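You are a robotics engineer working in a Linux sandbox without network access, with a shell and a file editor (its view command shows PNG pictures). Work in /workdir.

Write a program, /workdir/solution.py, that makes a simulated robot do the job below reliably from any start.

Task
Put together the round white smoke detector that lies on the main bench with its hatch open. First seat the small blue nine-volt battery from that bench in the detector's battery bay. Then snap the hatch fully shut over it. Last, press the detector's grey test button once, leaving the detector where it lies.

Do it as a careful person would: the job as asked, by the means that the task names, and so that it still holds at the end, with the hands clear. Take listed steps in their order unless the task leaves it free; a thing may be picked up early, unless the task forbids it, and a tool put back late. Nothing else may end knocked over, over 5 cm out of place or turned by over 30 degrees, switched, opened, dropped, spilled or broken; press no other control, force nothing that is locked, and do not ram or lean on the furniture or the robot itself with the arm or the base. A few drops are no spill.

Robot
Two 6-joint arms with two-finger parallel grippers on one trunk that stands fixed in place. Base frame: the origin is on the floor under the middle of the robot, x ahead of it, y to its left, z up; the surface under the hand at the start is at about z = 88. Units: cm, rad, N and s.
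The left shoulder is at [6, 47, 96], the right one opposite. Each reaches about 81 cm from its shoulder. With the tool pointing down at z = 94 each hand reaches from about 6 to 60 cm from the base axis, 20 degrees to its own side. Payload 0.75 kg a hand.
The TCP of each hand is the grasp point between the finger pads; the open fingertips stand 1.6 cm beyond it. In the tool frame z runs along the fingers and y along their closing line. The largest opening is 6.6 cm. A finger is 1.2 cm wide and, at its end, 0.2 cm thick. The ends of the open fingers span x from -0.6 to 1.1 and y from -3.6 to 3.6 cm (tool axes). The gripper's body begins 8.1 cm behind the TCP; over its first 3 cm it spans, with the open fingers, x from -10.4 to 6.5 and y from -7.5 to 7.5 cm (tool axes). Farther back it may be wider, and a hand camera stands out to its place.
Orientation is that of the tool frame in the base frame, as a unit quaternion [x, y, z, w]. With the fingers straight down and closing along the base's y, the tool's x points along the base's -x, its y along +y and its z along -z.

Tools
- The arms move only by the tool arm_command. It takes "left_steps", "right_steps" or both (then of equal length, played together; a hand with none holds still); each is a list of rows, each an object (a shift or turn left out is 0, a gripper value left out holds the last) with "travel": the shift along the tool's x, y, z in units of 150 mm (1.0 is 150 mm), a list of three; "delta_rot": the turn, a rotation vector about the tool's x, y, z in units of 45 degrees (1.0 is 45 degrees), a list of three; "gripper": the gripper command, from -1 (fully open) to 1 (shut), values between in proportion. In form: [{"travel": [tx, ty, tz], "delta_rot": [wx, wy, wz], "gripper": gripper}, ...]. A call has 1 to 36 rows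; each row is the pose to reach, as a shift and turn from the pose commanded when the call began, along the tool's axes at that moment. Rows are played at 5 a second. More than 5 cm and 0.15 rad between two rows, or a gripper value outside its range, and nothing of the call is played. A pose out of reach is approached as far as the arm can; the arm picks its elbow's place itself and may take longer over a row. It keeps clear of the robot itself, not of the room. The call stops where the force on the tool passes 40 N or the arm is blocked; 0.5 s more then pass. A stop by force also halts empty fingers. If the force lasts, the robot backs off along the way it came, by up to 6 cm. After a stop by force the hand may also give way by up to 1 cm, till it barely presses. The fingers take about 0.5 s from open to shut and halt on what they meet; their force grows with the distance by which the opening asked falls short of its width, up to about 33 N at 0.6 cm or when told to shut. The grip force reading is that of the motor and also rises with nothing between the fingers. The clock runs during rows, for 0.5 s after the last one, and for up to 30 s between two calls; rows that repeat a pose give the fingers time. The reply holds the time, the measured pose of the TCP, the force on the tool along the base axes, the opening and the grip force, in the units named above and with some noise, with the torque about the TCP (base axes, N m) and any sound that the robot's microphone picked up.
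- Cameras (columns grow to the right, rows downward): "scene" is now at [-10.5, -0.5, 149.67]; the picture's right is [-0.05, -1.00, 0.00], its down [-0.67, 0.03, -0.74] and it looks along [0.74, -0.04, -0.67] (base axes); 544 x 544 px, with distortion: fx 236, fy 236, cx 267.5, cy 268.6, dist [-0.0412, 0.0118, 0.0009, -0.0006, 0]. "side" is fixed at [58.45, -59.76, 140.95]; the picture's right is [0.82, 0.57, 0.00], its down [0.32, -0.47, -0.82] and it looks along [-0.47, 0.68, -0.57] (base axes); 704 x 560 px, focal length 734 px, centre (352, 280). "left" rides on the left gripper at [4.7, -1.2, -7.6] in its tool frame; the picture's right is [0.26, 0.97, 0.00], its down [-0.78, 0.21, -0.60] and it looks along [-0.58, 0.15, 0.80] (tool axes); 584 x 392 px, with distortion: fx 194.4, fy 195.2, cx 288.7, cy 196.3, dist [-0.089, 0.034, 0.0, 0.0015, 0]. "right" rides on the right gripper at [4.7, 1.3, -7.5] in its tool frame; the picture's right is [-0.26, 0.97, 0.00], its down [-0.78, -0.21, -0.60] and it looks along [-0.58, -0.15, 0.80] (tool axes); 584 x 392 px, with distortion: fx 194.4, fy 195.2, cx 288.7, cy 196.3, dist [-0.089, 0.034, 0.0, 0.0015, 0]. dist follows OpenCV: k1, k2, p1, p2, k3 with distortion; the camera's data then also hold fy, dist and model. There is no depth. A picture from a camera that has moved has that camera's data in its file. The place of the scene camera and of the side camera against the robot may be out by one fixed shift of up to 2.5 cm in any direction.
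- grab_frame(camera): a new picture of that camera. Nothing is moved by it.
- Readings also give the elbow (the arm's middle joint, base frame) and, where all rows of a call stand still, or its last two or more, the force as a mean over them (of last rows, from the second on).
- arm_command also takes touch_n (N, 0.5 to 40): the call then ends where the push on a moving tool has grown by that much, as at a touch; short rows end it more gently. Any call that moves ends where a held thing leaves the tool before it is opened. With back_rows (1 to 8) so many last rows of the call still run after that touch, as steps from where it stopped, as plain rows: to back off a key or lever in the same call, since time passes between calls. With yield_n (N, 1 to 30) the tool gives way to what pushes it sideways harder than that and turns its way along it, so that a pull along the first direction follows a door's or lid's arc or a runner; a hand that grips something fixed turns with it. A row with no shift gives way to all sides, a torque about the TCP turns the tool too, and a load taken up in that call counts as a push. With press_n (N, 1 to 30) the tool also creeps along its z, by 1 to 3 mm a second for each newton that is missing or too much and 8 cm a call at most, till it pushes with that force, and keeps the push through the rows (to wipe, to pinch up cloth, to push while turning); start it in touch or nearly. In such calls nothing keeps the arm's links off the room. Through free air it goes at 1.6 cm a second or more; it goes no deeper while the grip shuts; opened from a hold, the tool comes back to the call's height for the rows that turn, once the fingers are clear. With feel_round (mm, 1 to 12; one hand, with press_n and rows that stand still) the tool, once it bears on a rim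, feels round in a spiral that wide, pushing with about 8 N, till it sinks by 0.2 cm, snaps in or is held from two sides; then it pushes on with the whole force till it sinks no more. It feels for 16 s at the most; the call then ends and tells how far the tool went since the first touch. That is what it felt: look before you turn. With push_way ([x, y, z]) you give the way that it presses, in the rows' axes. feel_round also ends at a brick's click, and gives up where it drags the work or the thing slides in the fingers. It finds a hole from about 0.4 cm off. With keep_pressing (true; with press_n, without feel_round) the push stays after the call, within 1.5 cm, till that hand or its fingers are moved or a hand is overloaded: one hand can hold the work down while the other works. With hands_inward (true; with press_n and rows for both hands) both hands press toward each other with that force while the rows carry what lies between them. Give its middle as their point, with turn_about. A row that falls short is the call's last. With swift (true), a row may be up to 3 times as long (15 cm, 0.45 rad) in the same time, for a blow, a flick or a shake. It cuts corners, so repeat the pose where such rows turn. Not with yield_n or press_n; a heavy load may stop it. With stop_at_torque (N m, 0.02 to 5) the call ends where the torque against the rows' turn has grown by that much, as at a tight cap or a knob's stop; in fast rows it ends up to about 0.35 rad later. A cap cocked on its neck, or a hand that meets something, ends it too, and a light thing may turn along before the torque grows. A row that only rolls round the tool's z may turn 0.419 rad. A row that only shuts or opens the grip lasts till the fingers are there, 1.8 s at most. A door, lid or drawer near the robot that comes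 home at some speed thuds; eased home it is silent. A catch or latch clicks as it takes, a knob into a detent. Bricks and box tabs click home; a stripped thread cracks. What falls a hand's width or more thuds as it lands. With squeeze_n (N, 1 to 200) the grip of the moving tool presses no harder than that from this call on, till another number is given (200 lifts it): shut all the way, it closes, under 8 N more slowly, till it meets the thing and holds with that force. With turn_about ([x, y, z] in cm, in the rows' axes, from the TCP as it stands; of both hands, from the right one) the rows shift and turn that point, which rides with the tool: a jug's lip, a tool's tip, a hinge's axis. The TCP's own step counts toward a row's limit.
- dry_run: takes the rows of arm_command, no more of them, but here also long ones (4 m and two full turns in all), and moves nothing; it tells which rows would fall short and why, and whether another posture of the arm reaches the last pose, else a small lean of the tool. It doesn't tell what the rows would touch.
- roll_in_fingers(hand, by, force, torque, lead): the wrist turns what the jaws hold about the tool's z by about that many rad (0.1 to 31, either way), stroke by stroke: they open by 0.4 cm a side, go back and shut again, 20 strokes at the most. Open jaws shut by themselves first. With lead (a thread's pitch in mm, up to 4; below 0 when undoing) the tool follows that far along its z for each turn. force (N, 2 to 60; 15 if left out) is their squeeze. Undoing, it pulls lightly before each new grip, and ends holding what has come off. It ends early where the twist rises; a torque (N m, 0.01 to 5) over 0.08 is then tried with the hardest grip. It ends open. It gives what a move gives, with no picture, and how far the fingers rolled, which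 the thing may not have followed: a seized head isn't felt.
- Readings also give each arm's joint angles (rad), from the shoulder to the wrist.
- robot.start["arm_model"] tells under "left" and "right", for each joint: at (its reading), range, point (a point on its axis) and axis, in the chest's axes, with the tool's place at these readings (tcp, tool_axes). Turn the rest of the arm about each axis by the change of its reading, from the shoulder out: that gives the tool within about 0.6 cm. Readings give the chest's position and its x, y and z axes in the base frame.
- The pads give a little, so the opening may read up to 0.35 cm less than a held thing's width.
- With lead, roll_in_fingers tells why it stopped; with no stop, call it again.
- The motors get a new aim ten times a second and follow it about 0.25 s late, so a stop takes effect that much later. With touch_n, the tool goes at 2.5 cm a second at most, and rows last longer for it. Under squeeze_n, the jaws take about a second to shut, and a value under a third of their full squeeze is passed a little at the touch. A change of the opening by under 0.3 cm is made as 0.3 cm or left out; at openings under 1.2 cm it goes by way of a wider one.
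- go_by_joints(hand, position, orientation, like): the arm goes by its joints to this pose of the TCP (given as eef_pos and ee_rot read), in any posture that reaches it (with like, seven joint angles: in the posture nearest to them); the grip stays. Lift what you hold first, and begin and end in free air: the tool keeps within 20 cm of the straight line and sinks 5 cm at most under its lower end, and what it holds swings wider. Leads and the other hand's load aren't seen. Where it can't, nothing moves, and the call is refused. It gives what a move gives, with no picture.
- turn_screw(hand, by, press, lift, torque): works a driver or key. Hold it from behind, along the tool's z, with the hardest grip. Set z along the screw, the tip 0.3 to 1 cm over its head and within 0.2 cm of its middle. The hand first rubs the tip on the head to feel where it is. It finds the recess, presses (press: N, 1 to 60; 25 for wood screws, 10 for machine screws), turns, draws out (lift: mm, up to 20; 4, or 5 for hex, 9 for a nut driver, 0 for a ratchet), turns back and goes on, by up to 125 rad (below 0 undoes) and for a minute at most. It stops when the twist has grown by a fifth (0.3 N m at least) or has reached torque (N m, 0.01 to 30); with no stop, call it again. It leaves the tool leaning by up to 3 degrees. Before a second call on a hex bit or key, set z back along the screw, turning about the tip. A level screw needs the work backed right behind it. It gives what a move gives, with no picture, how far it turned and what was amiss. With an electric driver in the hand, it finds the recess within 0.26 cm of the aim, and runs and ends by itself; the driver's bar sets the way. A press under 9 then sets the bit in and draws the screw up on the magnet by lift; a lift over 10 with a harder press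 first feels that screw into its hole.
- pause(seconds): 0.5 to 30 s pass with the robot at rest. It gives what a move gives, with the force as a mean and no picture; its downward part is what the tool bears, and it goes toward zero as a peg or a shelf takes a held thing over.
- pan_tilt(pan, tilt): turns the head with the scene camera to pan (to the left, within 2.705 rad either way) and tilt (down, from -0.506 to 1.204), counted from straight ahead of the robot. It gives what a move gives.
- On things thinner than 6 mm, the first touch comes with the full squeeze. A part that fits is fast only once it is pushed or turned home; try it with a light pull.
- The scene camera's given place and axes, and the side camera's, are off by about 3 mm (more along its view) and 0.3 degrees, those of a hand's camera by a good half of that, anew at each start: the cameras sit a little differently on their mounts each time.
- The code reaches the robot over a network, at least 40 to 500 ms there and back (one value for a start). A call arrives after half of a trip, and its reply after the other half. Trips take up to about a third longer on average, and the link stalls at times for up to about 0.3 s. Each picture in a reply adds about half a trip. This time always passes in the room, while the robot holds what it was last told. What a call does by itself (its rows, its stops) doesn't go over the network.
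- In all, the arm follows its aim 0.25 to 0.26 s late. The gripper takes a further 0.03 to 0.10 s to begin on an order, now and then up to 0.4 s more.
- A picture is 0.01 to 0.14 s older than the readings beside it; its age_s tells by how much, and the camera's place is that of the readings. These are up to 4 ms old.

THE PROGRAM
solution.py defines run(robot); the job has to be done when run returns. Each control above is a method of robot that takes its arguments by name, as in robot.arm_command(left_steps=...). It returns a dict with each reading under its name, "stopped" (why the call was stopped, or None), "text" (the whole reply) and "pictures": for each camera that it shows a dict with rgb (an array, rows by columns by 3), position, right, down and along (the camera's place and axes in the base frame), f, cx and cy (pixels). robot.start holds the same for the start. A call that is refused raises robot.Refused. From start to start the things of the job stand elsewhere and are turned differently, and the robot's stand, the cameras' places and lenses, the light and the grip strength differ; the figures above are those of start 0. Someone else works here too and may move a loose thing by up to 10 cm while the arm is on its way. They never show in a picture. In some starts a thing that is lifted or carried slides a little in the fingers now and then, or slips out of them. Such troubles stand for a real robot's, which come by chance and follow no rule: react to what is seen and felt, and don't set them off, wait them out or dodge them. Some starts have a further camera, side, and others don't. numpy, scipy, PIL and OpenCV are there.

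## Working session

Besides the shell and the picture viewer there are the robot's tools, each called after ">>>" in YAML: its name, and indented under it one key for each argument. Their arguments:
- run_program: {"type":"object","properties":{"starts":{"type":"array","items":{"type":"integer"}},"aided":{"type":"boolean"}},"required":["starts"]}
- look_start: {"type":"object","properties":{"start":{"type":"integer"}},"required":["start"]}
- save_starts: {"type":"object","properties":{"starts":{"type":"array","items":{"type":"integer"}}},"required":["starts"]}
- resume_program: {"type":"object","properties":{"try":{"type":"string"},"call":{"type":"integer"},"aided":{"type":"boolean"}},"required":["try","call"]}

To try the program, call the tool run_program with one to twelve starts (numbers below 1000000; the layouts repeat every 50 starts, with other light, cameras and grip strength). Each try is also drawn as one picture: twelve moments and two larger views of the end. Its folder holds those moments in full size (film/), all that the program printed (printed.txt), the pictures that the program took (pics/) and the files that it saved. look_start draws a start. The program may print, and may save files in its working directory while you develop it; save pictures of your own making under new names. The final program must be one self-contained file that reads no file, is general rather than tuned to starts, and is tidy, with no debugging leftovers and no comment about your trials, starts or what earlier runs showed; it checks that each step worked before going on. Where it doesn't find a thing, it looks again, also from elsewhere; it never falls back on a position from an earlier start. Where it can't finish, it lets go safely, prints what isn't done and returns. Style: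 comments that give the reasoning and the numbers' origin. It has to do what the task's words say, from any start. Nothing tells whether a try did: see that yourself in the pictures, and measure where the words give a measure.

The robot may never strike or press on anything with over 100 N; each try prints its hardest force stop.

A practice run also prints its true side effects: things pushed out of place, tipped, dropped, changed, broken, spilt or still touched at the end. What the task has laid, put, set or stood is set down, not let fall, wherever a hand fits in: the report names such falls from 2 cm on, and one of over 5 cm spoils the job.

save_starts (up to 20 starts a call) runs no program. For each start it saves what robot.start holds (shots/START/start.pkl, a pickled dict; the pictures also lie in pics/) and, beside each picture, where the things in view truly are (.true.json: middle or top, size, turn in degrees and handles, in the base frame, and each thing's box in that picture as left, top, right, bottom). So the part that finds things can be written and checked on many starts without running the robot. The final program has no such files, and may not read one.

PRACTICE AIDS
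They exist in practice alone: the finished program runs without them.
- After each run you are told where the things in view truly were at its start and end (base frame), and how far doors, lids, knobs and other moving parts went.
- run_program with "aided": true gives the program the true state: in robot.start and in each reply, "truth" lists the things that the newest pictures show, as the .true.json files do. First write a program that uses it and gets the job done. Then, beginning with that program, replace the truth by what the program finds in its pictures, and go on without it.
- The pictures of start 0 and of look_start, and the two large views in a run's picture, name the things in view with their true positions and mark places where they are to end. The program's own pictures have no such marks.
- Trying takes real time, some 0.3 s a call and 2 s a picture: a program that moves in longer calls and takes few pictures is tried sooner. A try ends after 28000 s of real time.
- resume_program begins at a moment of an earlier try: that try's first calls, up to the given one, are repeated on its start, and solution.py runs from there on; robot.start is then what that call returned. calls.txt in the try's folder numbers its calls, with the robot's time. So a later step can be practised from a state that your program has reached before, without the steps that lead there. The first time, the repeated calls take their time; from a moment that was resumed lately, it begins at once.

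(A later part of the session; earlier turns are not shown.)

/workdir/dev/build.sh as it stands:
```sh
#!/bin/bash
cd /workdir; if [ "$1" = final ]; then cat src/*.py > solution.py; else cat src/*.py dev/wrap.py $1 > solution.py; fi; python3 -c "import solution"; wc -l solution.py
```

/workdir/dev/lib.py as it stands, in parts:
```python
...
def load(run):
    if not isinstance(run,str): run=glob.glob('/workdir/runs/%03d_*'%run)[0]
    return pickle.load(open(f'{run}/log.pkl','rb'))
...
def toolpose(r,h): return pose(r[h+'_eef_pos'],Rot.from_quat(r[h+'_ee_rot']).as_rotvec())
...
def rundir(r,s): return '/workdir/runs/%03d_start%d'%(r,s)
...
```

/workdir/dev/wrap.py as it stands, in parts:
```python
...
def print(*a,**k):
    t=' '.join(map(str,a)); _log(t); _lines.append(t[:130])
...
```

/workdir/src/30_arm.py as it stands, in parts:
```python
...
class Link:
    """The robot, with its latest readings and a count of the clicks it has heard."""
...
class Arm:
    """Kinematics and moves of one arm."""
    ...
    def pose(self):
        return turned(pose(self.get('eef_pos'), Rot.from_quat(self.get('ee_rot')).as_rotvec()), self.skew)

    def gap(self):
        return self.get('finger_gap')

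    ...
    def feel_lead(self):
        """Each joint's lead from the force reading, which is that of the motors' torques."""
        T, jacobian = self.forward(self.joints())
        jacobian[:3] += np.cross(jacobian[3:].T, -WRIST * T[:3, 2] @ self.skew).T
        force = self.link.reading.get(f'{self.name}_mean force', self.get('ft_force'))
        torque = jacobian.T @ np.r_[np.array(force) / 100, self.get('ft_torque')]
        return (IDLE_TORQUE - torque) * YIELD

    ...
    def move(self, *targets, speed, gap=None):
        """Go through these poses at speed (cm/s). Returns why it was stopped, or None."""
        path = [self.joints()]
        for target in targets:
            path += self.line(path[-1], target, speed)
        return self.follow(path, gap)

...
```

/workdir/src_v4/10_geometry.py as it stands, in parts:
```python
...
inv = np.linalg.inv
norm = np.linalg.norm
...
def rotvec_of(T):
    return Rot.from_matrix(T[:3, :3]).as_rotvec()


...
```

>>> run_program:
  starts: [57,66,16,33]
  aided: true

```text
start 57: the program ran to its end; ended at 229 s after 116 calls; force stops 0; side effects: none; picture: runs/033_start57/film.png
truly, at the start (base frame, cm): nine-volt battery middle [46.9, -12.6, 88.8], turned 93.0 degrees; detector battery bay top [43.0, 4.9, 89.2], turned -90.0 degrees; battery hatch middle [46.1, 5.0, 94.8], turned to 105.0 degrees (shut 0.0, open 105.0); detector test button middle [48.0, 6.0, 92.2], slid to -0.0 (shut 0.0, open 0.4); freshly filled sample board middle [40.0, -63.0, 88.9], turned -93.0 degrees; smoke detector middle [45.0, 5.0, 89.8], turned -90.0 degrees; glued casing on backer middle [41.0, -90.0, 89.5], turned -88.0 degrees; glued casing on backer middle [52.0, -90.0, 89.5], turned -90.0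 degrees; sleeved cable splice middle [65.0, -70.0, 88.5], turned 4.0 degrees; sleeved cable splice middle [65.0, -65.0, 88.5], turned 0.0 degrees; mitred return piece middle [62.0, -52.5, 88.9], turned -85.0 degrees; brad strip middle [65.0, -79.0, 88.1], turned -90.0 degrees; brad strip middle [65.0, -86.5, 88.1], turned -87.0 degrees; mitred return piece middle [62.0, -45.0, 88.9], turned -90.0 degrees; brad strip middle [65.0, -94.0, 88.1], turned -84.0 degrees; marked drawer front middle [69.0, 7.0, 90.1], turned -90.0 degrees
truly, at the end (base frame, cm): nine-volt battery middle [42.7, 5.2, 90.0], turned -90.0 degrees; detector battery bay top [42.9, 5.1, 89.2], turned -90.0 degrees; battery hatch middle [41.9, 5.2, 91.6], turned to -0.0 degrees (shut 0.0, open 105.0); detector test button middle [47.9, 6.2, 92.2], slid to -0.0 (shut 0.0, open 0.4); freshly filled sample board middle [40.0, -63.0, 88.9], turned -93.0 degrees; smoke detector middle [44.9, 5.2, 89.8], turned -90.0 degrees; mitred return piece middle [62.0, -45.0, 88.9], turned -90.0 degrees
truly, parts that move: battery hatch turns from 0 (shut) to 105 (open) degrees: 105 at the start, -0 to 105 on the way, -0 at the end; detector test button slides from 0 (shut) to 4 (open) mm: -0 at the start, -0 to 4 on the way, -0 at the end; battery contact springs slides from 0 (shut) to 5 (open) mm: -0 at the start, -0 to 0.8 on the way, 0.8 at the end; glue gun trigger slides from 0 (shut) to 9 (open) mm: -0 at the start, -0 to -0 on the way, -0 at the end
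Trying again: TEST abort in the bay.
Trying again: the battery is not where it was.
#106 shut_hatch click
#113 press_button click
Done: the battery is seated, the hatch is shut and the test button has been pressed.
END calls 116 pictures 41 clock [229.0] cpu 29

start 66: the program ran to its end; ended at 201 s after 103 calls; force stops 0; side effects: none; picture: runs/033_start66/film.png
truly, at the start (base frame, cm): nine-volt battery middle [32.5, -5.7, 88.8], turned -174.0 degrees; detector battery bay top [43.0, 4.9, 89.2], turned -90.0 degrees; battery hatch middle [46.1, 5.0, 94.8], turned to 105.0 degrees (shut 0.0, open 105.0); detector test button middle [48.0, 6.0, 92.2], slid to -0.0 (shut 0.0, open 0.4); battery contact springs middle [43.0, 2.5, 90.2], slid to -0.0 (shut 0.0, open 0.5); smoke detector middle [45.0, 5.0, 89.8], turned -90.0 degrees; marked drawer front middle [69.0, 7.0, 90.1], turned -90.0 degrees
truly, at the end (base frame, cm): nine-volt battery middle [43.0, 5.0, 90.0], turned -90.0 degrees; detector battery bay top [43.0, 4.9, 89.2], turned -90.0 degrees; battery hatch middle [42.0, 5.0, 91.6], turned to -0.0 degrees (shut 0.0, open 105.0); detector test button middle [48.0, 6.0, 92.2], slid to -0.0 (shut 0.0, open 0.4); freshly filled sample board middle [40.0, -63.0, 88.9], turned -93.0 degrees; smoke detector middle [45.0, 5.0, 89.8], turned -90.0 degrees; battery contact springs middle [43.0, 2.4, 90.2], slid to 0.08 (shut 0.0, open 0.5); mitred return piece middle [62.0, -45.0, 88.9], turned -90.0 degrees
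truly, parts that move: battery hatch turns from 0 (shut) to 105 (open) degrees: 105 at the start, -0 to 105 on the way, -0 at the end; detector test button slides from 0 (shut) to 4 (open) mm: -0 at the start, -0 to 4 on the way, -0 at the end; battery contact springs slides from 0 (shut) to 5 (open) mm: -0 at the start, -0 to 0.8 on the way, 0.8 at the end
Trying again: TEST abort in the bay.
#94 sweep_hatch click
#100 press_button click
Done: the battery is seated, the hatch is shut and the test button has been pressed.
END calls 103 pictures 38 clock [200.6] cpu 27

start 16: the program ran to its end; ended at 246 s after 121 calls; force stops 0; side effects: none; picture: runs/033_start16/film.png
truly, at the start (base frame, cm): nine-volt battery middle [32.5, -5.7, 88.8], turned -174.0 degrees; detector battery bay top [43.0, 4.9, 89.2], turned -90.0 degrees; battery hatch middle [46.1, 5.0, 94.8], turned to 105.0 degrees (shut 0.0, open 105.0); detector test button middle [48.0, 6.0, 92.2], slid to -0.0 (shut 0.0, open 0.4); battery contact springs middle [43.0, 2.5, 90.2], slid to -0.0 (shut 0.0, open 0.5); smoke detector middle [45.0, 5.0, 89.8], turned -90.0 degrees; marked drawer front middle [69.0, 7.0, 90.1], turned -90.0 degrees
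truly, at the end (base frame, cm): nine-volt battery middle [42.9, 5.1, 90.0], turned -90.0 degrees; detector battery bay top [42.9, 5.0, 89.2], turned -90.0 degrees; battery hatch middle [41.9, 5.1, 91.6], turned to -0.0 degrees (shut 0.0, open 105.0); detector test button middle [47.9, 6.1, 92.2], slid to -0.0 (shut 0.0, open 0.4); freshly filled sample board middle [40.0, -63.0, 88.9], turned -93.0 degrees; smoke detector middle [44.9, 5.1, 89.8], turned -90.0 degrees; battery contact springs middle [42.9, 2.5, 90.2], slid to 0.08 (shut 0.0, open 0.5); mitred return piece middle [62.0, -45.0, 88.9], turned -90.0 degrees
truly, parts that move: battery hatch turns from 0 (shut) to 105 (open) degrees: 105 at the start, -0 to 105 on the way, -0 at the end; detector test button slides from 0 (shut) to 4 (open) mm: -0 at the start, -0 to 4 on the way, -0 at the end; battery contact springs slides from 0 (shut) to 5 (open) mm: -0 at the start, -0 to 0.8 on the way, 0.8 at the end; right runner screw slides from 0 (shut) to 14 (open) mm: 14 at the start, 14 to 14 on the way, 14 at the end
Trying again: the battery is not in sight.
Trying again: TEST abort in the bay.
#111 shut_hatch click
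#118 press_button click
Done: the battery is seated, the hatch is shut and the test button has been pressed.
END calls 121 pictures 44 clock [245.8] cpu 40

start 33: the program ran to its end; ended at 201 s after 103 calls; force stops 0; side effects: none; picture: runs/033_start33/film.png
truly, at the start (base frame, cm): nine-volt battery middle [42.2, -8.0, 88.8], turned -123.0 degrees; detector battery bay top [43.0, 4.9, 89.2], turned -90.0 degrees; battery hatch middle [46.1, 5.0, 94.8], turned to 105.0 degrees (shut 0.0, open 105.0); detector test button middle [48.0, 6.0, 92.2], slid to -0.0 (shut 0.0, open 0.4); battery contact springs middle [43.0, 2.5, 90.2], slid to -0.0 (shut 0.0, open 0.5); smoke detector middle [45.0, 5.0, 89.8], turned -90.0 degrees
truly, at the end (base frame, cm): nine-volt battery middle [42.8, 5.9, 90.0], turned -92.0 degrees; detector battery bay top [42.8, 5.7, 89.2], turned -92.0 degrees; battery hatch middle [41.8, 5.9, 91.6], turned to -0.0 degrees (shut 0.0, open 105.0); detector test button middle [47.8, 6.6, 92.2], slid to -0.0 (shut 0.0, open 0.4); freshly filled sample board middle [40.0, -63.0, 88.9], turned -93.0 degrees; smoke detector middle [44.8, 5.7, 89.8], turned -92.0 degrees; battery contact springs middle [42.7, 3.2, 90.2], slid to 0.08 (shut 0.0, open 0.5); mitred return piece middle [62.0, -45.0, 88.9], turned -90.0 degrees
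truly, parts that move: battery hatch turns from 0 (shut) to 105 (open) degrees: 105 at the start, -0 to 105 on the way, -0 at the end; detector test button slides from 0 (shut) to 4 (open) mm: -0 at the start, -0 to 4 on the way, -0 at the end; battery contact springs slides from 0 (shut) to 5 (open) mm: -0 at the start, -0 to 0.8 on the way, 0.8 at the end; glue gun switch turns from -25 (shut) to 25 (open) degrees: -25 at the start, -25 to -25 on the way, -25 at the end; glue gun trigger slides from 0 (shut) to 9 (open) mm: -0 at the start, -0 to -0 on the way, -0 at the end
Trying again: TEST abort in the bay.
#54 pick stopped in row 5 (left hand): the held thing left the tool; the commanded pose is now the measured one the held thing lef
Trying again: the battery has slipped from the fingers.
#93 shut_hatch click
#100 press_button click
Done: the battery is seated, the hatch is shut and the test button has been pressed.
END calls 103 pictures 36 clock [201.2] cpu 28
```

```bash
cd /workdir; dev/build.sh
```

```text
1673 solution.py
```

>>> resume_program:
  try: "032_start66"
  call: 81
  aided: true

```text
start 66: the program ran to its end; ended at 286 s after 66 calls; force stops 0; side effects: none; picture: runs/034_start66/film.png
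truly, at the start (base frame, cm): nine-volt battery middle [32.5, -5.7, 88.8], turned -174.0 degrees; detector battery bay top [43.0, 4.9, 89.2], turned -90.0 degrees; battery hatch middle [46.1, 5.0, 94.8], turned to 105.0 degrees (shut 0.0, open 105.0); detector test button middle [48.0, 6.0, 92.2], slid to -0.0 (shut 0.0, open 0.4); battery contact springs middle [43.0, 2.5, 90.2], slid to -0.0 (shut 0.0, open 0.5); smoke detector middle [45.0, 5.0, 89.8], turned -90.0 degrees; marked drawer front middle [69.0, 7.0, 90.1], turned -90.0 degrees
truly, at the end (base frame, cm): nine-volt battery middle [43.0, 5.1, 90.0], turned -90.0 degrees; detector battery bay top [43.0, 5.0, 89.2], turned -90.0 degrees; battery hatch middle [42.0, 5.1, 91.6], turned to -0.0 degrees (shut 0.0, open 105.0); detector test button middle [48.0, 6.1, 92.2], slid to -0.0 (shut 0.0, open 0.4); freshly filled sample board middle [40.0, -63.0, 88.9], turned -93.0 degrees; smoke detector middle [45.0, 5.1, 89.8], turned -90.0 degrees; battery contact springs middle [43.0, 2.5, 90.2], slid to 0.08 (shut 0.0, open 0.5); mitred return piece middle [62.0, -45.0, 88.9], turned -90.0 degrees
truly, parts that move: battery hatch turns from 0 (shut) to 105 (open) degrees: 105 at the start, 0 to 105 on the way, -0 at the end; detector test button slides from 0 (shut) to 4 (open) mm: -0 at the start, -0 to 4 on the way, -0 at the end; battery contact springs slides from 0 (shut) to 5 (open) mm: -0 at the start, -0 to 0.8 on the way, 0.8 at the end
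#22 pick stopped in row 5 (left hand): the held thing left the tool; the commanded pose is now the measured one the held thing lef
Trying again: the battery has slipped from the fingers.
#57 sweep_hatch click
#63 press_button click
Done: the battery is seated, the hatch is shut and the test button has been pressed.
END calls 66 pictures 23 clock [285.6] cpu 23
```

```bash
cd /workdir; cut -c1-150 runs/034_start66/trace.txt | head -16; python3 - <<'E'
exec(open('/workdir/dev/lib.py').read())
st,log=load(rundir(34,66)); print([(i+1,l[0][:4],l[1]) for i,l in enumerate(log) if l[1]=='pick'])
st,log=load(rundir(30,57)); k=log[32][2]['right_steps'][-1]; prev=[r for _,_,_,r in log[:32] if 'clock' in r][-1]
T=toolpose(prev,'right')@pose(np.array(k['travel'])*15,np.array(k['delta_rot'])*np.pi/4)
open('/workdir/dev/fric.py','w').write('''
def _run(robot):
    arm=Arm(Link(robot),'right'); arm.lead[:3]=arm.feel_lead()[:3]; T=np.array(%r)
    print('result',arm.move(T,speed=10),'off',norm((arm.pose()-T)[:3,3]).round(1),np.degrees(norm(rotvec_of(inv(T)@arm.pose()))).round(0),'gap',arm.gap())
'''%T.tolist())
E
dev/build.sh dev/fric.py
```

```text
>> survey #2 t=145
>> inspect_detector #6 t=154
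 #8 l inspect_d=True g6.6 d [45.2 4.5 87.4] y-88 | - | T [-9.3 -8.2 0.8] y14 l0 d [45.0 5.0] y-90 h105
>> locate_battery #8 t=160
 #10 l locate_ba=None g6.6 d [45.1 4.7 87.6] y-88 | [-9.2 -8.2 0.7] y14 l4 | T [-9.3 -8.2 0.8] y14 l0 d [45.0 5.0] y-90 h105
>> plan #10 t=164
   plan left yaw 90 tilt 33 -
>> pick #10 t=164
 #15 l look=Fals g6.6 d [44.6 4.1 88.0] y-90 | [-9.0 -8.1 0.4] y14 l7 | T [-9.3 -8.2 0.8] y14 l0 d [45.0 5.0] y-90 h105
 #18 l look=True g6.6 d [44.5 3.8 87.8] y-90 | [-9.3 -8.2 0.9] y14 l2 | T [-9.3 -8.2 0.8] y14 l0 d [45.0 5.0] y-90 h105
 #20 l look=True g6.6 d [44.4 3.8 87.9] y-90 | [-9.3 -8.1 0.8] y14 l1 | T [-9.3 -8.2 0.8] y14 l0 d [45.0 5.0] y-90 h105
#22 pick stopped in row 5 (left hand): the held thing left the tool; the commanded pose is now the measured one the held thing left the tool; the comm
Trying again: the battery has slipped from the fingers.
>> let_go #22 t=196
>> inspect_detector #24 t=199
 #27 l inspect_d=True g6.6 d [44.6 4.0 88.1] y-90 | [-9.3 -8.4 3.1] y13 l1 | T [-9.6 -8.7 0.8] y12 l0 d [45.0 5.0] y-90 h105
[(11, 'arm_', 'pick'), (12, 'arm_', 'pick'), (13, 'grab', 'pick'), (14, 'arm_', 'pick'), (15, 'grab', 'pick'), (16, 'arm_', 'pick'), (17, 'arm_', 'pick'), (18, 'grab', 'pick'), (19, 'arm_', 'pick'), (20, 'grab', 'pick'), (21, 'arm_', 'pick'), (22, 'arm_', 'pick'), (30, 'arm_', 'pick'), (31, 'grab', 'pick'), (32, 'arm_', 'pick'), (33, 'grab', 'pick'), (34, 'arm_', 'pick'), (35, 'grab', 'pick'), (36, 'arm_', 'pick'), (37, 'arm_', 'pick'), (38, 'grab', 'pick')]
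1677 solution.py
```

>>> resume_program:
  try: "030_start57"
  call: 32

```text
start 57: the program ran to its end; ended at 82 s after 3 calls; force stops 2, the hardest at 40 N; side effects: cell is still touched; picture: runs/035_start57/film.png
truly, at the start (base frame, cm): nine-volt battery middle [46.9, -12.6, 88.8], turned 93.0 degrees; detector battery bay top [43.0, 4.9, 89.2], turned -90.0 degrees; battery hatch middle [46.1, 5.0, 94.8], turned to 105.0 degrees (shut 0.0, open 105.0); detector test button middle [48.0, 6.0, 92.2], slid to -0.0 (shut 0.0, open 0.4); freshly filled sample board middle [40.0, -63.0, 88.9], turned -93.0 degrees; smoke detector middle [45.0, 5.0, 89.8], turned -90.0 degrees; glued casing on backer middle [41.0, -90.0, 89.5], turned -88.0 degrees; glued casing on backer middle [52.0, -90.0, 89.5], turned -90.0 degrees; sleeved cable splice middle [65.0, -70.0, 88.5], turned 4.0 degrees; sleeved cable splice middle [65.0, -65.0, 88.5], turned 0.0 degrees; mitred return piece middle [62.0, -52.5, 88.9], turned -85.0 degrees; brad strip middle [65.0, -79.0, 88.1], turned -90.0 degrees; brad strip middle [65.0, -86.5, 88.1], turned -87.0 degrees; mitred return piece middle [62.0, -45.0, 88.9], turned -90.0 degrees; brad strip middle [65.0, -94.0, 88.1], turned -84.0 degrees; marked drawer front middle [69.0, 7.0, 90.1], turned -90.0 degrees
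truly, at the end (base frame, cm): nine-volt battery middle [54.1, -8.8, 92.4], turned -102.0 degrees; detector battery bay top [43.0, 4.9, 89.2], turned -90.0 degrees; battery hatch middle [46.1, 5.0, 94.8], turned to 105.0 degrees (shut 0.0, open 105.0); detector test button middle [48.0, 6.0, 92.2], slid to -0.0 (shut 0.0, open 0.4); battery contact springs middle [43.0, 2.5, 90.2], slid to -0.0 (shut 0.0, open 0.5); smoke detector middle [45.0, 5.0, 89.8], turned -90.0 degrees; filled trim board middle [65.0, -25.0, 88.9], turned -88.0 degrees; marked drawer front middle [69.0, 7.0, 90.1], turned -90.0 degrees; hinge plate middle [80.0, -28.0, 88.4], turned -80.0 degrees; glue gun trigger middle [87.4, -16.9, 89.7], slid to -0.0 (shut 0.0, open 0.9); hot glue gun middle [88.3, -17.2, 89.7], turned -90.0 degrees; mitred return piece middle [62.0, -45.0, 88.9], turned -90.0 degrees
truly, parts that move: battery hatch turns from 0 (shut) to 105 (open) degrees: 105 at the start, 105 to 105 on the way, 105 at the end; detector test button slides from 0 (shut) to 4 (open) mm: -0 at the start, -0 to -0 on the way, -0 at the end; glue gun trigger slides from 0 (shut) to 9 (open) mm: -0 at the start, -0 to -0 on the way, -0 at the end; battery contact springs slides from 0 (shut) to 5 (open) mm: -0 at the start, -0 to -0 on the way, -0 at the end
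#1  stopped in row 6 (right hand): the force on the tool passed its limit at 40 N (the readings are from after the stop); the comm
#2  stopped in row 8 (right hand): the force on the tool passed its limit at 40 N (the readings are from after the stop); the comm
result None off 0.9 1.0 gap 4.8
END calls 3 pictures 0 clock [82.1] cpu 0
```

```bash
cd /workdir; dev/build.sh final
```

```text
1618 solution.py
```

```bash
cd /workdir; python3 dev/lint.py; awk 'length>120' solution.py | head; dev/build.sh
```

```text
unused ['_', 'run']
battery_top {'eye'}
battery_print {'eye'}
battery_face {'eye'}
disc_edges {'eye'}
   no doc __init__ 8
   no doc __init__ 8
   no doc __init__ 14
   no doc __init__ 15
   no doc __init__ 8
   no doc __init__ 11
581 119
1673 solution.py
```

>>> run_program:
  starts: [121,123,124,125,126,127,129,132,134,137,138,139]
  aided: true

```text
start 121: the program ran to its end; ended at 137 s after 68 calls; force stops 0; side effects: none; picture: runs/036_start121/film.png
truly, at the start (base frame, cm): nine-volt battery middle [32.6, -15.5, 88.8], turned -4.0 degrees; detector battery bay top [33.0, 4.9, 89.2], turned -90.0 degrees; battery hatch middle [36.1, 5.0, 94.8], turned to 105.0 degrees (shut 0.0, open 105.0); detector test button middle [38.0, 6.0, 92.2], slid to -0.0 (shut 0.0, open 0.4); battery contact springs middle [33.0, 2.5, 90.2], slid to -0.0 (shut 0.0, open 0.5); smoke detector middle [35.0, 5.0, 89.8], turned -90.0 degrees; marked drawer front middle [59.0, 7.0, 90.1], turned -90.0 degrees; filled trim board middle [55.0, -25.0, 88.9], turned -88.0 degrees
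truly, at the end (base frame, cm): nine-volt battery middle [33.1, 5.1, 90.0], turned -90.0 degrees; detector battery bay top [33.0, 5.0, 89.2], turned -90.0 degrees; battery hatch middle [32.0, 5.1, 91.6], turned to -0.0 degrees (shut 0.0, open 105.0); detector test button middle [38.0, 6.0, 92.2], slid to -0.0 (shut 0.0, open 0.4); mitred return piece middle [52.0, -45.0, 88.9], turned -90.0 degrees; smoke detector middle [35.0, 5.1, 89.8], turned -90.0 degrees; freshly filled sample board middle [30.0, -63.0, 88.9], turned -93.0 degrees; battery contact springs middle [32.9, 2.5, 90.2], slid to 0.08 (shut 0.0, open 0.5); filled trim board middle [55.0, -25.0, 88.9], turned -88.0 degrees; mitred return piece middle [52.0, -52.5, 88.9], turned -85.0 degrees
truly, parts that move: battery hatch turns from 0 (shut) to 105 (open) degrees: 105 at the start, -0 to 105 on the way, -0 at the end; detector test button slides from 0 (shut) to 4 (open) mm: -0 at the start, -0 to 4 on the way, -0 at the end; battery contact springs slides from 0 (shut) to 5 (open) mm: -0 at the start, -0 to 0.8 on the way, 0.8 at the end; glue gun switch turns from -25 (shut) to 25 (open) degrees: -25 at the start, -25 to -25 on the way, -25 at the end; glue gun trigger slides from 0 (shut) to 9 (open) mm: -0 at the start, -0 to -0 on the way, -0 at the end; right runner screw slides from 0 (shut) to 14 (open) mm: 14 at the start, 14 to 14 on the way, 14 at the end
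Trying again: the battery is not where it was.
#57 shut_hatch click
#65 press_button click
Done: the battery is seated, the hatch is shut and the test button has been pressed.
END calls 68 pictures 22 clock [137.4] cpu 14

start 123: the program ran to its end; ended at 185 s after 87 calls; force stops 0; side effects: none; picture: runs/036_start123/film.png
truly, at the start (base frame, cm): nine-volt battery middle [36.9, -11.1, 88.8], turned 12.0 degrees; detector battery bay top [33.0, 9.9, 89.2], turned -90.0 degrees; battery hatch middle [36.1, 10.0, 94.8], turned to 105.0 degrees (shut 0.0, open 105.0); detector test button middle [38.0, 11.0, 92.2], slid to -0.0 (shut 0.0, open 0.4); battery contact springs middle [33.0, 7.5, 90.2], slid to -0.0 (shut 0.0, open 0.5); smoke detector middle [35.0, 10.0, 89.8], turned -90.0 degrees; filled trim board middle [55.0, -20.0, 88.9], turned -88.0 degrees; marked drawer front middle [59.0, 12.0, 90.1], turned -90.0 degrees
truly, at the end (base frame, cm): nine-volt battery middle [33.0, 10.4, 90.0], turned -92.0 degrees; detector battery bay top [33.0, 10.3, 89.2], turned -92.0 degrees; battery hatch middle [32.0, 10.4, 91.6], turned to -0.0 degrees (shut 0.0, open 105.0); detector test button middle [38.0, 11.3, 92.2], slid to -0.0 (shut 0.0, open 0.4); smoke detector middle [35.0, 10.4, 89.8], turned -92.0 degrees; freshly filled sample board middle [30.0, -58.0, 88.9], turned -93.0 degrees; battery contact springs middle [32.9, 7.8, 90.2], slid to 0.08 (shut 0.0, open 0.5); mitred return piece middle [52.0, -40.0, 88.9], turned -90.0 degrees; mitred return piece middle [52.0, -47.5, 88.9], turned -85.0 degrees; filled trim board middle [55.0, -20.0, 88.9], turned -88.0 degrees; marked drawer front middle [59.0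, 12.0, 90.1], turned -90.0 degrees
truly, parts that move: battery hatch turns from 0 (shut) to 105 (open) degrees: 105 at the start, -0 to 105 on the way, -0 at the end; detector test button slides from 0 (shut) to 4 (open) mm: -0 at the start, -0 to 4 on the way, -0 at the end; battery contact springs slides from 0 (shut) to 5 (open) mm: -0 at the start, -0 to 0.8 on the way, 0.8 at the end; glue gun trigger slides from 0 (shut) to 9 (open) mm: -0 at the start, -0 to -0 on the way, -0 at the end; glue gun switch turns from -25 (shut) to 25 (open) degrees: -25 at the start, -25 to -25 on the way, -25 at the end
Trying again: the battery is not where it was.
#76 shut_hatch click
#84 press_button click
Done: the battery is seated, the hatch is shut and the test button has been pressed.
END calls 87 pictures 30 clock [184.8] cpu 21

start 124: the program ran to its end; ended at 128 s after 63 calls; force stops 0; side effects: none; picture: runs/036_start124/film.png
truly, at the start (base frame, cm): nine-volt battery middle [36.0, -10.6, 88.8], turned -3.0 degrees; detector battery bay top [38.0, 4.9, 89.2], turned -90.0 degrees; battery hatch middle [41.1, 5.0, 94.8], turned to 105.0 degrees (shut 0.0, open 105.0); detector test button middle [43.0, 6.0, 92.2], slid to -0.0 (shut 0.0, open 0.4); battery contact springs middle [38.0, 2.5, 90.2], slid to -0.0 (shut 0.0, open 0.5); smoke detector middle [40.0, 5.0, 89.8], turned -90.0 degrees; marked drawer front middle [64.0, 7.0, 90.1], turned -90.0 degrees; filled trim board middle [60.0, -25.0, 88.9], turned -88.0 degrees
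truly, at the end (base frame, cm): nine-volt battery middle [38.0, 5.1, 90.0], turned -90.0 degrees; detector battery bay top [37.9, 4.9, 89.2], turned -90.0 degrees; battery hatch middle [37.0, 5.0, 91.6], turned to -0.0 degrees (shut 0.0, open 105.0); detector test button middle [42.9, 6.0, 92.2], slid to -0.0 (shut 0.0, open 0.4); freshly filled sample board middle [35.0, -63.0, 88.9], turned -93.0 degrees; smoke detector middle [39.9, 5.0, 89.8], turned -90.0 degrees; battery contact springs middle [37.9, 2.4, 90.2], slid to 0.08 (shut 0.0, open 0.5); mitred return piece middle [57.0, -45.0, 88.9], turned -90.0 degrees; filled trim board middle [60.0, -25.0, 88.9], turned -88.0 degrees; mitred return piece middle [57.0, -52.5, 88.9], turned -85.0 degrees
truly, parts that move: battery hatch turns from 0 (shut) to 105 (open) degrees: 105 at the start, -0 to 105 on the way, -0 at the end; detector test button slides from 0 (shut) to 4 (open) mm: -0 at the start, -0 to 4 on the way, -0 at the end; battery contact springs slides from 0 (shut) to 5 (open) mm: -0 at the start, -0 to 0.8 on the way, 0.8 at the end; glue gun switch turns from -25 (shut) to 25 (open) degrees: -25 at the start, -25 to -25 on the way, -25 at the end
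#47 sweep_hatch click
#60 press_button click
Done: the battery is seated, the hatch is shut and the test button has been pressed.
END calls 63 pictures 22 clock [128.0] cpu 13

start 125: the program ran to its end; ended at 142 s after 69 calls; force stops 0; side effects: none; picture: runs/036_start125/film.png
truly, at the start (base frame, cm): nine-volt battery middle [42.3, -23.4, 88.8], turned -110.0 degrees; detector battery bay top [33.0, 4.9, 89.2], turned -90.0 degrees; battery hatch middle [36.1, 5.0, 94.8], turned to 105.0 degrees (shut 0.0, open 105.0); detector test button middle [38.0, 6.0, 92.2], slid to -0.0 (shut 0.0, open 0.4); smoke detector middle [35.0, 5.0, 89.8], turned -90.0 degrees; battery contact springs middle [33.0, 2.5, 90.2], slid to -0.0 (shut 0.0, open 0.5); marked drawer front middle [59.0, 7.0, 90.1], turned -90.0 degrees; filled trim board middle [55.0, -25.0, 88.9], turned -88.0 degrees; middle runner screw middle [59.0, 45.0, 91.0], slid to 0.0 (shut 0.0, open 1.4)
truly, at the end (base frame, cm): nine-volt battery middle [33.0, 5.1, 90.0], turned -90.0 degrees; detector battery bay top [33.0, 5.0, 89.2], turned -90.0 degrees; battery hatch middle [32.1, 5.1, 91.6], turned to -0.0 degrees (shut 0.0, open 105.0); detector test button middle [38.0, 6.1, 92.2], slid to -0.0 (shut 0.0, open 0.4); smoke detector middle [35.0, 5.1, 89.8], turned -90.0 degrees; mitred return piece middle [52.0, -45.0, 88.9], turned -90.0 degrees; freshly filled sample board middle [30.0, -63.0, 88.9], turned -93.0 degrees; battery contact springs middle [33.0, 2.5, 90.2], slid to 0.08 (shut 0.0, open 0.5); filled trim board middle [55.0, -25.0, 88.9], turned -88.0 degrees; mitred return piece middle [52.0, -52.5, 88.9], turned -85.0 degrees; middle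 runner screw middle [59.0, 45.0, 91.0], slid to 0.0 (shut 0.0, open 1.4); left runner screw middle [59.0, 56.0, 91.0], slid to 0.0 (shut 0.0, open 1.4)
truly, parts that move: battery hatch turns from 0 (shut) to 105 (open) degrees: 105 at the start, -0 to 105 on the way, -0 at the end; detector test button slides from 0 (shut) to 4 (open) mm: -0 at the start, -0 to 4 on the way, -0 at the end; battery contact springs slides from 0 (shut) to 5 (open) mm: -0 at the start, -0 to 0.8 on the way, 0.8 at the end; middle runner screw slides from 0 (shut) to 14 (open) mm: 0 at the start, 0 to 0 on the way, 0 at the end; left runner screw slides from 0 (shut) to 14 (open) mm: 0 at the start, 0 to 0 on the way, 0 at the end; glue gun switch turns from -25 (shut) to 25 (open) degrees: -25 at the start, -25 to -25 on the way, -25 at the end; glue gun trigger slides from 0 (shut) to 9 (open) mm: -0 at the start, -0 to -0 on the way, -0 at the end; right runner screw slides from 0 (shut) to 14 (open) mm: 14 at the start, 14 to 14 on the way, 14 at the end
Trying again: the battery is not where it was.
#59 shut_hatch click
#66 press_button click
Done: the battery is seated, the hatch is shut and the test button has been pressed.
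END calls 69 pictures 23 clock [142.3] cpu 15

start 126: the program ran to its end; ended at 154 s after 76 calls; force stops 0; side effects: none; picture: runs/036_start126/film.png
truly, at the start (base frame, cm): nine-volt battery middle [49.5, -7.1, 88.8], turned -28.0 degrees; detector battery bay top [43.0, 9.9, 89.2], turned -90.0 degrees; battery hatch middle [46.1, 10.0, 94.8], turned to 105.0 degrees (shut 0.0, open 105.0); detector test button middle [48.0, 11.0, 92.2], slid to -0.0 (shut 0.0, open 0.4); battery contact springs middle [43.0, 7.5, 90.2], slid to -0.0 (shut 0.0, open 0.5); smoke detector middle [45.0, 10.0, 89.8], turned -90.0 degrees; marked drawer front middle [69.0, 12.0, 90.1], turned -90.0 degrees; filled trim board middle [65.0, -20.0, 88.9], turned -88.0 degrees
truly, at the end (base frame, cm): nine-volt battery middle [43.1, 10.1, 90.0], turned -91.0 degrees; detector battery bay top [42.9, 10.0, 89.2], turned -91.0 degrees; battery hatch middle [42.0, 10.1, 91.6], turned to -0.0 degrees (shut 0.0, open 105.0); detector test button middle [48.0, 11.1, 92.2], slid to -0.0 (shut 0.0, open 0.4); freshly filled sample board middle [40.0, -58.0, 88.9], turned -93.0 degrees; smoke detector middle [44.9, 10.1, 89.8], turned -91.0 degrees; battery contact springs middle [42.9, 7.5, 90.2], slid to 0.08 (shut 0.0, open 0.5); mitred return piece middle [62.0, -40.0, 88.9], turned -90.0 degrees; mitred return piece middle [62.0, -47.5, 88.9], turned -85.0 degrees
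truly, parts that move: battery hatch turns from 0 (shut) to 105 (open) degrees: 105 at the start, -0 to 105 on the way, -0 at the end; detector test button slides from 0 (shut) to 4 (open) mm: -0 at the start, -0 to 4 on the way, -0 at the end; battery contact springs slides from 0 (shut) to 5 (open) mm: -0 at the start, -0 to 0.8 on the way, 0.8 at the end; glue gun trigger slides from 0 (shut) to 9 (open) mm: -0 at the start, -0 to -0 on the way, -0 at the end; glue gun switch turns from -25 (shut) to 25 (open) degrees: -25 at the start, -25 to -25 on the way, -25 at the end
#65 shut_hatch click
#73 press_button click
Done: the battery is seated, the hatch is shut and the test button has been pressed.
END calls 76 pictures 25 clock [153.5] cpu 16

start 127: the program ran to its end; ended at 126 s after 60 calls; force stops 0; side effects: none; picture: runs/036_start127/film.png
truly, at the start (base frame, cm): nine-volt battery middle [34.7, -14.4, 88.8], turned -137.0 degrees; detector battery bay top [38.0, 9.9, 89.2], turned -90.0 degrees; battery hatch middle [41.1, 10.0, 94.8], turned to 105.0 degrees (shut 0.0, open 105.0); detector test button middle [43.0, 11.0, 92.2], slid to -0.0 (shut 0.0, open 0.4); smoke detector middle [40.0, 10.0, 89.8], turned -90.0 degrees; battery contact springs middle [38.0, 7.5, 90.2], slid to -0.0 (shut 0.0, open 0.5); marked drawer front middle [64.0, 12.0, 90.1], turned -90.0 degrees; filled trim board middle [60.0, -20.0, 88.9], turned -88.0 degrees
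truly, at the end (base frame, cm): nine-volt battery middle [38.2, 10.1, 90.0], turned -90.0 degrees; detector battery bay top [38.1, 10.0, 89.2], turned -90.0 degrees; battery hatch middle [37.1, 10.1, 91.6], turned to -0.0 degrees (shut 0.0, open 105.0); detector test button middle [43.1, 11.1, 92.2], slid to -0.0 (shut 0.0, open 0.4); freshly filled sample board middle [35.0, -58.0, 88.9], turned -93.0 degrees; smoke detector middle [40.1, 10.1, 89.8], turned -90.0 degrees; mitred return piece middle [57.0, -40.0, 88.9], turned -90.0 degrees; mitred return piece middle [57.0, -47.5, 88.9], turned -85.0 degrees; filled trim board middle [60.0, -20.0, 88.9], turned -88.0 degrees
truly, parts that move: battery hatch turns from 0 (shut) to 105 (open) degrees: 105 at the start, -0 to 105 on the way, -0 at the end; detector test button slides from 0 (shut) to 4 (open) mm: -0 at the start, -0 to 4 on the way, -0 at the end; battery contact springs slides from 0 (shut) to 5 (open) mm: -0 at the start, -0 to 0.9 on the way, 0.8 at the end
#50 shut_hatch click
#57 press_button click
Done: the battery is seated, the hatch is shut and the test button has been pressed.
END calls 60 pictures 20 clock [125.9] cpu 13

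start 129: the program ran to its end; ended at 116 s after 56 calls; force stops 0; side effects: none; picture: runs/036_start129/film.png
truly, at the start (base frame, cm): nine-volt battery middle [33.0, -21.2, 88.8], turned -110.0 degrees; detector battery bay top [38.0, 4.9, 89.2], turned -90.0 degrees; battery hatch middle [41.1, 5.0, 94.8], turned to 105.0 degrees (shut 0.0, open 105.0); detector test button middle [43.0, 6.0, 92.2], slid to -0.0 (shut 0.0, open 0.4); battery contact springs middle [38.0, 2.5, 90.2], slid to -0.0 (shut 0.0, open 0.5); smoke detector middle [40.0, 5.0, 89.8], turned -90.0 degrees; filled trim board middle [60.0, -25.0, 88.9], turned -88.0 degrees; marked drawer front middle [64.0, 7.0, 90.1], turned -90.0 degrees
truly, at the end (base frame, cm): nine-volt battery middle [37.8, 4.7, 90.0], turned -89.0 degrees; detector battery bay top [37.8, 4.6, 89.2], turned -89.0 degrees; battery hatch middle [36.9, 4.6, 91.6], turned to -0.0 degrees (shut 0.0, open 105.0); detector test button middle [42.8, 5.8, 92.2], slid to -0.0 (shut 0.0, open 0.4); freshly filled sample board middle [35.0, -63.0, 88.9], turned -93.0 degrees; smoke detector middle [39.8, 4.7, 89.8], turned -89.0 degrees; battery contact springs middle [37.9, 2.1, 90.2], slid to 0.08 (shut 0.0, open 0.5); mitred return piece middle [57.0, -45.0, 88.9], turned -90.0 degrees; filled trim board middle [60.0, -25.0, 88.9], turned -88.0 degrees; mitred return piece middle [57.0, -52.5, 88.9], turned -85.0 degrees
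truly, parts that move: battery hatch turns from 0 (shut) to 105 (open) degrees: 105 at the start, -0 to 105 on the way, -0 at the end; detector test button slides from 0 (shut) to 4 (open) mm: -0 at the start, -0 to 4 on the way, -0 at the end; battery contact springs slides from 0 (shut) to 5 (open) mm: -0 at the start, -0 to 0.8 on the way, 0.8 at the end; glue gun switch turns from -25 (shut) to 25 (open) degrees: -25 at the start, -25 to -25 on the way, -25 at the end; glue gun trigger slides from 0 (shut) to 9 (open) mm: -0 at the start, -0 to -0 on the way, -0 at the end
#46 shut_hatch click
#53 press_button click
Done: the battery is seated, the hatch is shut and the test button has been pressed.
END calls 56 pictures 19 clock [116.0] cpu 12

start 132: the program ran to its end; ended at 155 s after 71 calls; force stops 0; side effects: none; picture: runs/036_start132/film.png
truly, at the start (base frame, cm): nine-volt battery middle [26.5, -15.5, 88.8], turned 63.0 degrees; detector battery bay top [33.0, 4.9, 89.2], turned -90.0 degrees; battery hatch middle [36.1, 5.0, 94.8], turned to 105.0 degrees (shut 0.0, open 105.0); detector test button middle [38.0, 6.0, 92.2], slid to -0.0 (shut 0.0, open 0.4); battery contact springs middle [33.0, 2.5, 90.2], slid to -0.0 (shut 0.0, open 0.5); smoke detector middle [35.0, 5.0, 89.8], turned -90.0 degrees; marked drawer front middle [59.0, 7.0, 90.1], turned -90.0 degrees; filled trim board middle [55.0, -25.0, 88.9], turned -88.0 degrees; middle runner screw middle [59.0, 45.0, 91.0], slid to 0.0 (shut 0.0, open 1.4)
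truly, at the end (base frame, cm): nine-volt battery middle [33.1, 5.1, 90.0], turned -90.0 degrees; detector battery bay top [33.0, 5.0, 89.2], turned -90.0 degrees; battery hatch middle [32.0, 5.1, 91.6], turned to -0.0 degrees (shut 0.0, open 105.0); detector test button middle [38.0, 6.1, 92.2], slid to -0.0 (shut 0.0, open 0.4); mitred return piece middle [52.0, -45.0, 88.9], turned -90.0 degrees; freshly filled sample board middle [30.0, -63.0, 88.9], turned -93.0 degrees; smoke detector middle [35.0, 5.1, 89.8], turned -90.0 degrees; filled trim board middle [55.0, -25.0, 88.9], turned -88.0 degrees; battery contact springs middle [33.0, 2.5, 90.2], slid to 0.08 (shut 0.0, open 0.5); mitred return piece middle [52.0, -52.5, 88.9], turned -85.0 degrees; middle runner screw middle [59.0, 45.0, 91.0], slid to 0.0 (shut 0.0, open 1.4)
truly, parts that move: battery hatch turns from 0 (shut) to 105 (open) degrees: 105 at the start, -0 to 105 on the way, -0 at the end; detector test button slides from 0 (shut) to 4 (open) mm: -0 at the start, -0 to 4 on the way, -0 at the end; battery contact springs slides from 0 (shut) to 5 (open) mm: -0 at the start, -0 to 0.8 on the way, 0.8 at the end; middle runner screw slides from 0 (shut) to 14 (open) mm: 0 at the start, 0 to 0 on the way, 0 at the end; glue gun switch turns from -25 (shut) to 25 (open) degrees: -25 at the start, -25 to -25 on the way, -25 at the end; right runner screw slides from 0 (shut) to 14 (open) mm: 14 at the start, 14 to 14 on the way, 14 at the end
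#20 insert stopped in row 33 (right hand): the held thing left the tool; the commanded pose is now the measured one the held thing
Trying again: the battery has slipped from the fingers.
#61 shut_hatch click
#68 press_button click
Done: the battery is seated, the hatch is shut and the test button has been pressed.
END calls 71 pictures 25 clock [155.0] cpu 16

start 134: the program ran to its end; ended at 180 s after 88 calls; force stops 0; side effects: none; picture: runs/036_start134/film.png
truly, at the start (base frame, cm): nine-volt battery middle [37.9, -20.7, 88.8], turned -132.0 degrees; detector battery bay top [43.0, 9.9, 89.2], turned -90.0 degrees; battery hatch middle [46.1, 10.0, 94.8], turned to 105.0 degrees (shut 0.0, open 105.0); detector test button middle [48.0, 11.0, 92.2], slid to -0.0 (shut 0.0, open 0.4); battery contact springs middle [43.0, 7.5, 90.2], slid to -0.0 (shut 0.0, open 0.5); smoke detector middle [45.0, 10.0, 89.8], turned -90.0 degrees; marked drawer front middle [69.0, 12.0, 90.1], turned -90.0 degrees; filled trim board middle [65.0, -20.0, 88.9], turned -88.0 degrees
truly, at the end (base frame, cm): nine-volt battery middle [43.2, 10.2, 90.0], turned -90.0 degrees; detector battery bay top [43.0, 10.0, 89.2], turned -90.0 degrees; battery hatch middle [42.0, 10.2, 91.6], turned to -0.0 degrees (shut 0.0, open 105.0); detector test button middle [48.0, 11.1, 92.2], slid to -0.0 (shut 0.0, open 0.4); freshly filled sample board middle [40.0, -58.0, 88.9], turned -93.0 degrees; smoke detector middle [45.0, 10.1, 89.8], turned -90.0 degrees; battery contact springs middle [43.0, 7.5, 90.2], slid to 0.08 (shut 0.0, open 0.5); mitred return piece middle [62.0, -40.0, 88.9], turned -90.0 degrees; mitred return piece middle [62.0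, -47.5, 88.9], turned -85.0 degrees
truly, parts that move: battery hatch turns from 0 (shut) to 105 (open) degrees: 105 at the start, -0 to 105 on the way, -0 at the end; detector test button slides from 0 (shut) to 4 (open) mm: -0 at the start, -0 to 4 on the way, -0 at the end; battery contact springs slides from 0 (shut) to 5 (open) mm: -0 at the start, -0 to 0.8 on the way, 0.8 at the end; right runner screw slides from 0 (shut) to 14 (open) mm: 14 at the start, 14 to 14 on the way, 14 at the end; glue gun trigger slides from 0 (shut) to 9 (open) mm: -0 at the start, -0 to -0 on the way, -0 at the end; glue gun switch turns from -25 (shut) to 25 (open) degrees: -25 at the start, -25 to -25 on the way, -25 at the end
Trying again: the battery is not in sight.
#78 shut_hatch click
#85 press_button click
Done: the battery is seated, the hatch is shut and the test button has been pressed.
END calls 88 pictures 30 clock [179.6] cpu 23

start 137: the program ran to its end; ended at 118 s after 60 calls; force stops 0; side effects: none; picture: runs/036_start137/film.png
truly, at the start (base frame, cm): nine-volt battery middle [27.0, -17.8, 88.8], turned -169.0 degrees; detector battery bay top [38.0, 4.9, 89.2], turned -90.0 degrees; battery hatch middle [41.1, 5.0, 94.8], turned to 105.0 degrees (shut 0.0, open 105.0); detector test button middle [43.0, 6.0, 92.2], slid to -0.0 (shut 0.0, open 0.4); battery contact springs middle [38.0, 2.5, 90.2], slid to -0.0 (shut 0.0, open 0.5); smoke detector middle [40.0, 5.0, 89.8], turned -90.0 degrees; marked drawer front middle [64.0, 7.0, 90.1], turned -90.0 degrees; filled trim board middle [60.0, -25.0, 88.9], turned -88.0 degrees
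truly, at the end (base frame, cm): nine-volt battery middle [38.1, 5.3, 90.0], turned -91.0 degrees; detector battery bay top [38.1, 5.2, 89.2], turned -91.0 degrees; battery hatch middle [37.1, 5.3, 91.6], turned to -0.0 degrees (shut 0.0, open 105.0); detector test button middle [43.1, 6.2, 92.2], slid to -0.0 (shut 0.0, open 0.4); freshly filled sample board middle [35.0, -63.0, 88.9], turned -93.0 degrees; smoke detector middle [40.1, 5.3, 89.8], turned -91.0 degrees; battery contact springs middle [38.0, 2.7, 90.2], slid to 0.08 (shut 0.0, open 0.5); mitred return piece middle [57.0, -45.0, 88.9], turned -90.0 degrees; filled trim board middle [60.0, -25.0, 88.9], turned -88.0 degrees; mitred return piece middle [57.0, -52.5, 88.9], turned -85.0 degrees
truly, parts that move: battery hatch turns from 0 (shut) to 105 (open) degrees: 105 at the start, -0 to 105 on the way, -0 at the end; detector test button slides from 0 (shut) to 4 (open) mm: -0 at the start, -0 to 4 on the way, -0 at the end; battery contact springs slides from 0 (shut) to 5 (open) mm: -0 at the start, -0 to 0.8 on the way, 0.8 at the end; glue gun switch turns from -25 (shut) to 25 (open) degrees: -25 at the start, -25 to -25 on the way, -25 at the end; right runner screw slides from 0 (shut) to 14 (open) mm: 14 at the start, 14 to 14 on the way, 14 at the end; middle runner screw slides from 0 (shut) to 14 (open) mm: 0 at the start, 0 to 0 on the way, 0 at the end
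Trying again: the battery is not where it was.
#51 sweep_hatch click
#57 press_button click
Done: the battery is seated, the hatch is shut and the test button has been pressed.
END calls 60 pictures 22 clock [118.3] cpu 13

start 138: the program ran to its end; ended at 223 s after 106 calls; force stops 0; side effects: none; picture: runs/036_start138/film.png
truly, at the start (base frame, cm): nine-volt battery middle [41.7, -15.5, 88.8], turned -19.0 degrees; detector battery bay top [33.0, 9.9, 89.2], turned -90.0 degrees; battery hatch middle [36.1, 10.0, 94.8], turned to 105.0 degrees (shut 0.0, open 105.0); detector test button middle [38.0, 11.0, 92.2], slid to -0.0 (shut 0.0, open 0.4); smoke detector middle [35.0, 10.0, 89.8], turned -90.0 degrees; battery contact springs middle [33.0, 7.5, 90.2], slid to -0.0 (shut 0.0, open 0.5); marked drawer front middle [59.0, 12.0, 90.1], turned -90.0 degrees; filled trim board middle [55.0, -20.0, 88.9], turned -88.0 degrees
truly, at the end (base frame, cm): nine-volt battery middle [33.0, 10.1, 90.0], turned -90.0 degrees; detector battery bay top [33.0, 10.0, 89.2], turned -90.0 degrees; battery hatch middle [32.0, 10.1, 91.6], turned to -0.0 degrees (shut 0.0, open 105.0); detector test button middle [38.0, 11.1, 92.2], slid to -0.0 (shut 0.0, open 0.4); freshly filled sample board middle [30.0, -58.0, 88.9], turned -93.0 degrees; smoke detector middle [35.0, 10.1, 89.8], turned -90.0 degrees; mitred return piece middle [52.0, -40.0, 88.9], turned -90.0 degrees; mitred return piece middle [52.0, -47.5, 88.9], turned -85.0 degrees; filled trim board middle [55.0, -20.0, 88.9], turned -88.0 degrees
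truly, parts that move: battery hatch turns from 0 (shut) to 105 (open) degrees: 105 at the start, -0 to 105 on the way, -0 at the end; detector test button slides from 0 (shut) to 4 (open) mm: -0 at the start, -0 to 4 on the way, -0 at the end; battery contact springs slides from 0 (shut) to 5 (open) mm: -0 at the start, -0 to 0.9 on the way, 0.8 at the end; glue gun trigger slides from 0 (shut) to 9 (open) mm: -0 at the start, -0 to -0 on the way, -0 at the end; glue gun switch turns from -25 (shut) to 25 (open) degrees: -25 at the start, -25 to -25 on the way, -25 at the end; right runner screw slides from 0 (shut) to 14 (open) mm: 14 at the start, 14 to 14 on the way, 14 at the end; middle runner screw slides from 0 (shut) to 14 (open) mm: 0 at the start, 0 to 0 on the way, 0 at the end
Trying again: the battery is not where it was.
#54 insert stopped in row 8 (left hand): the held thing left the tool; the commanded pose is now the measured one the held thing l
Trying again: the battery has slipped from the fingers.
#96 shut_hatch click
#103 press_button click
Done: the battery is seated, the hatch is shut and the test button has been pressed.
END calls 106 pictures 37 clock [223.3] cpu 26

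start 139: the program ran to its end; ended at 119 s after 56 calls; force stops 0; side effects: none; picture: runs/036_start139/film.png
truly, at the start (base frame, cm): nine-volt battery middle [49.2, -23.9, 88.8], turned 63.0 degrees; detector battery bay top [43.0, -0.1, 89.2], turned -90.0 degrees; battery hatch middle [46.1, 0.0, 94.8], turned to 105.0 degrees (shut 0.0, open 105.0); detector test button middle [48.0, 1.0, 92.2], slid to -0.0 (shut 0.0, open 0.4); battery contact springs middle [43.0, -2.5, 90.2], slid to -0.0 (shut 0.0, open 0.5); smoke detector middle [45.0, 0.0, 89.8], turned -90.0 degrees; filled trim board middle [65.0, -30.0, 88.9], turned -88.0 degrees
truly, at the end (base frame, cm): nine-volt battery middle [42.9, 0.1, 90.0], turned -90.0 degrees; detector battery bay top [42.9, 0.0, 89.2], turned -90.0 degrees; battery hatch middle [42.0, 0.1, 91.6], turned to -0.0 degrees (shut 0.0, open 105.0); detector test button middle [47.9, 1.1, 92.2], slid to -0.0 (shut 0.0, open 0.4); battery contact springs middle [42.9, -2.5, 90.2], slid to 0.08 (shut 0.0, open 0.5); freshly filled sample board middle [40.0, -68.0, 88.9], turned -93.0 degrees; smoke detector middle [44.9, 0.1, 89.8], turned -90.0 degrees
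truly, parts that move: battery hatch turns from 0 (shut) to 105 (open) degrees: 105 at the start, -0 to 105 on the way, -0 at the end; detector test button slides from 0 (shut) to 4 (open) mm: -0 at the start, -0 to 4 on the way, -0 at the end; battery contact springs slides from 0 (shut) to 5 (open) mm: -0 at the start, -0 to 0.8 on the way, 0.8 at the end; glue gun switch turns from -25 (shut) to 25 (open) degrees: -25 at the start, -25 to -25 on the way, -25 at the end; glue gun trigger slides from 0 (shut) to 9 (open) mm: -0 at the start, -0 to -0 on the way, -0 at the end
#46 shut_hatch click
#53 press_button click
Done: the battery is seated, the hatch is shut and the test button has been pressed.
END calls 56 pictures 19 clock [119.1] cpu 12
```

```bash
cd /workdir; dev/build.sh final
```

```text
1618 solution.py
```

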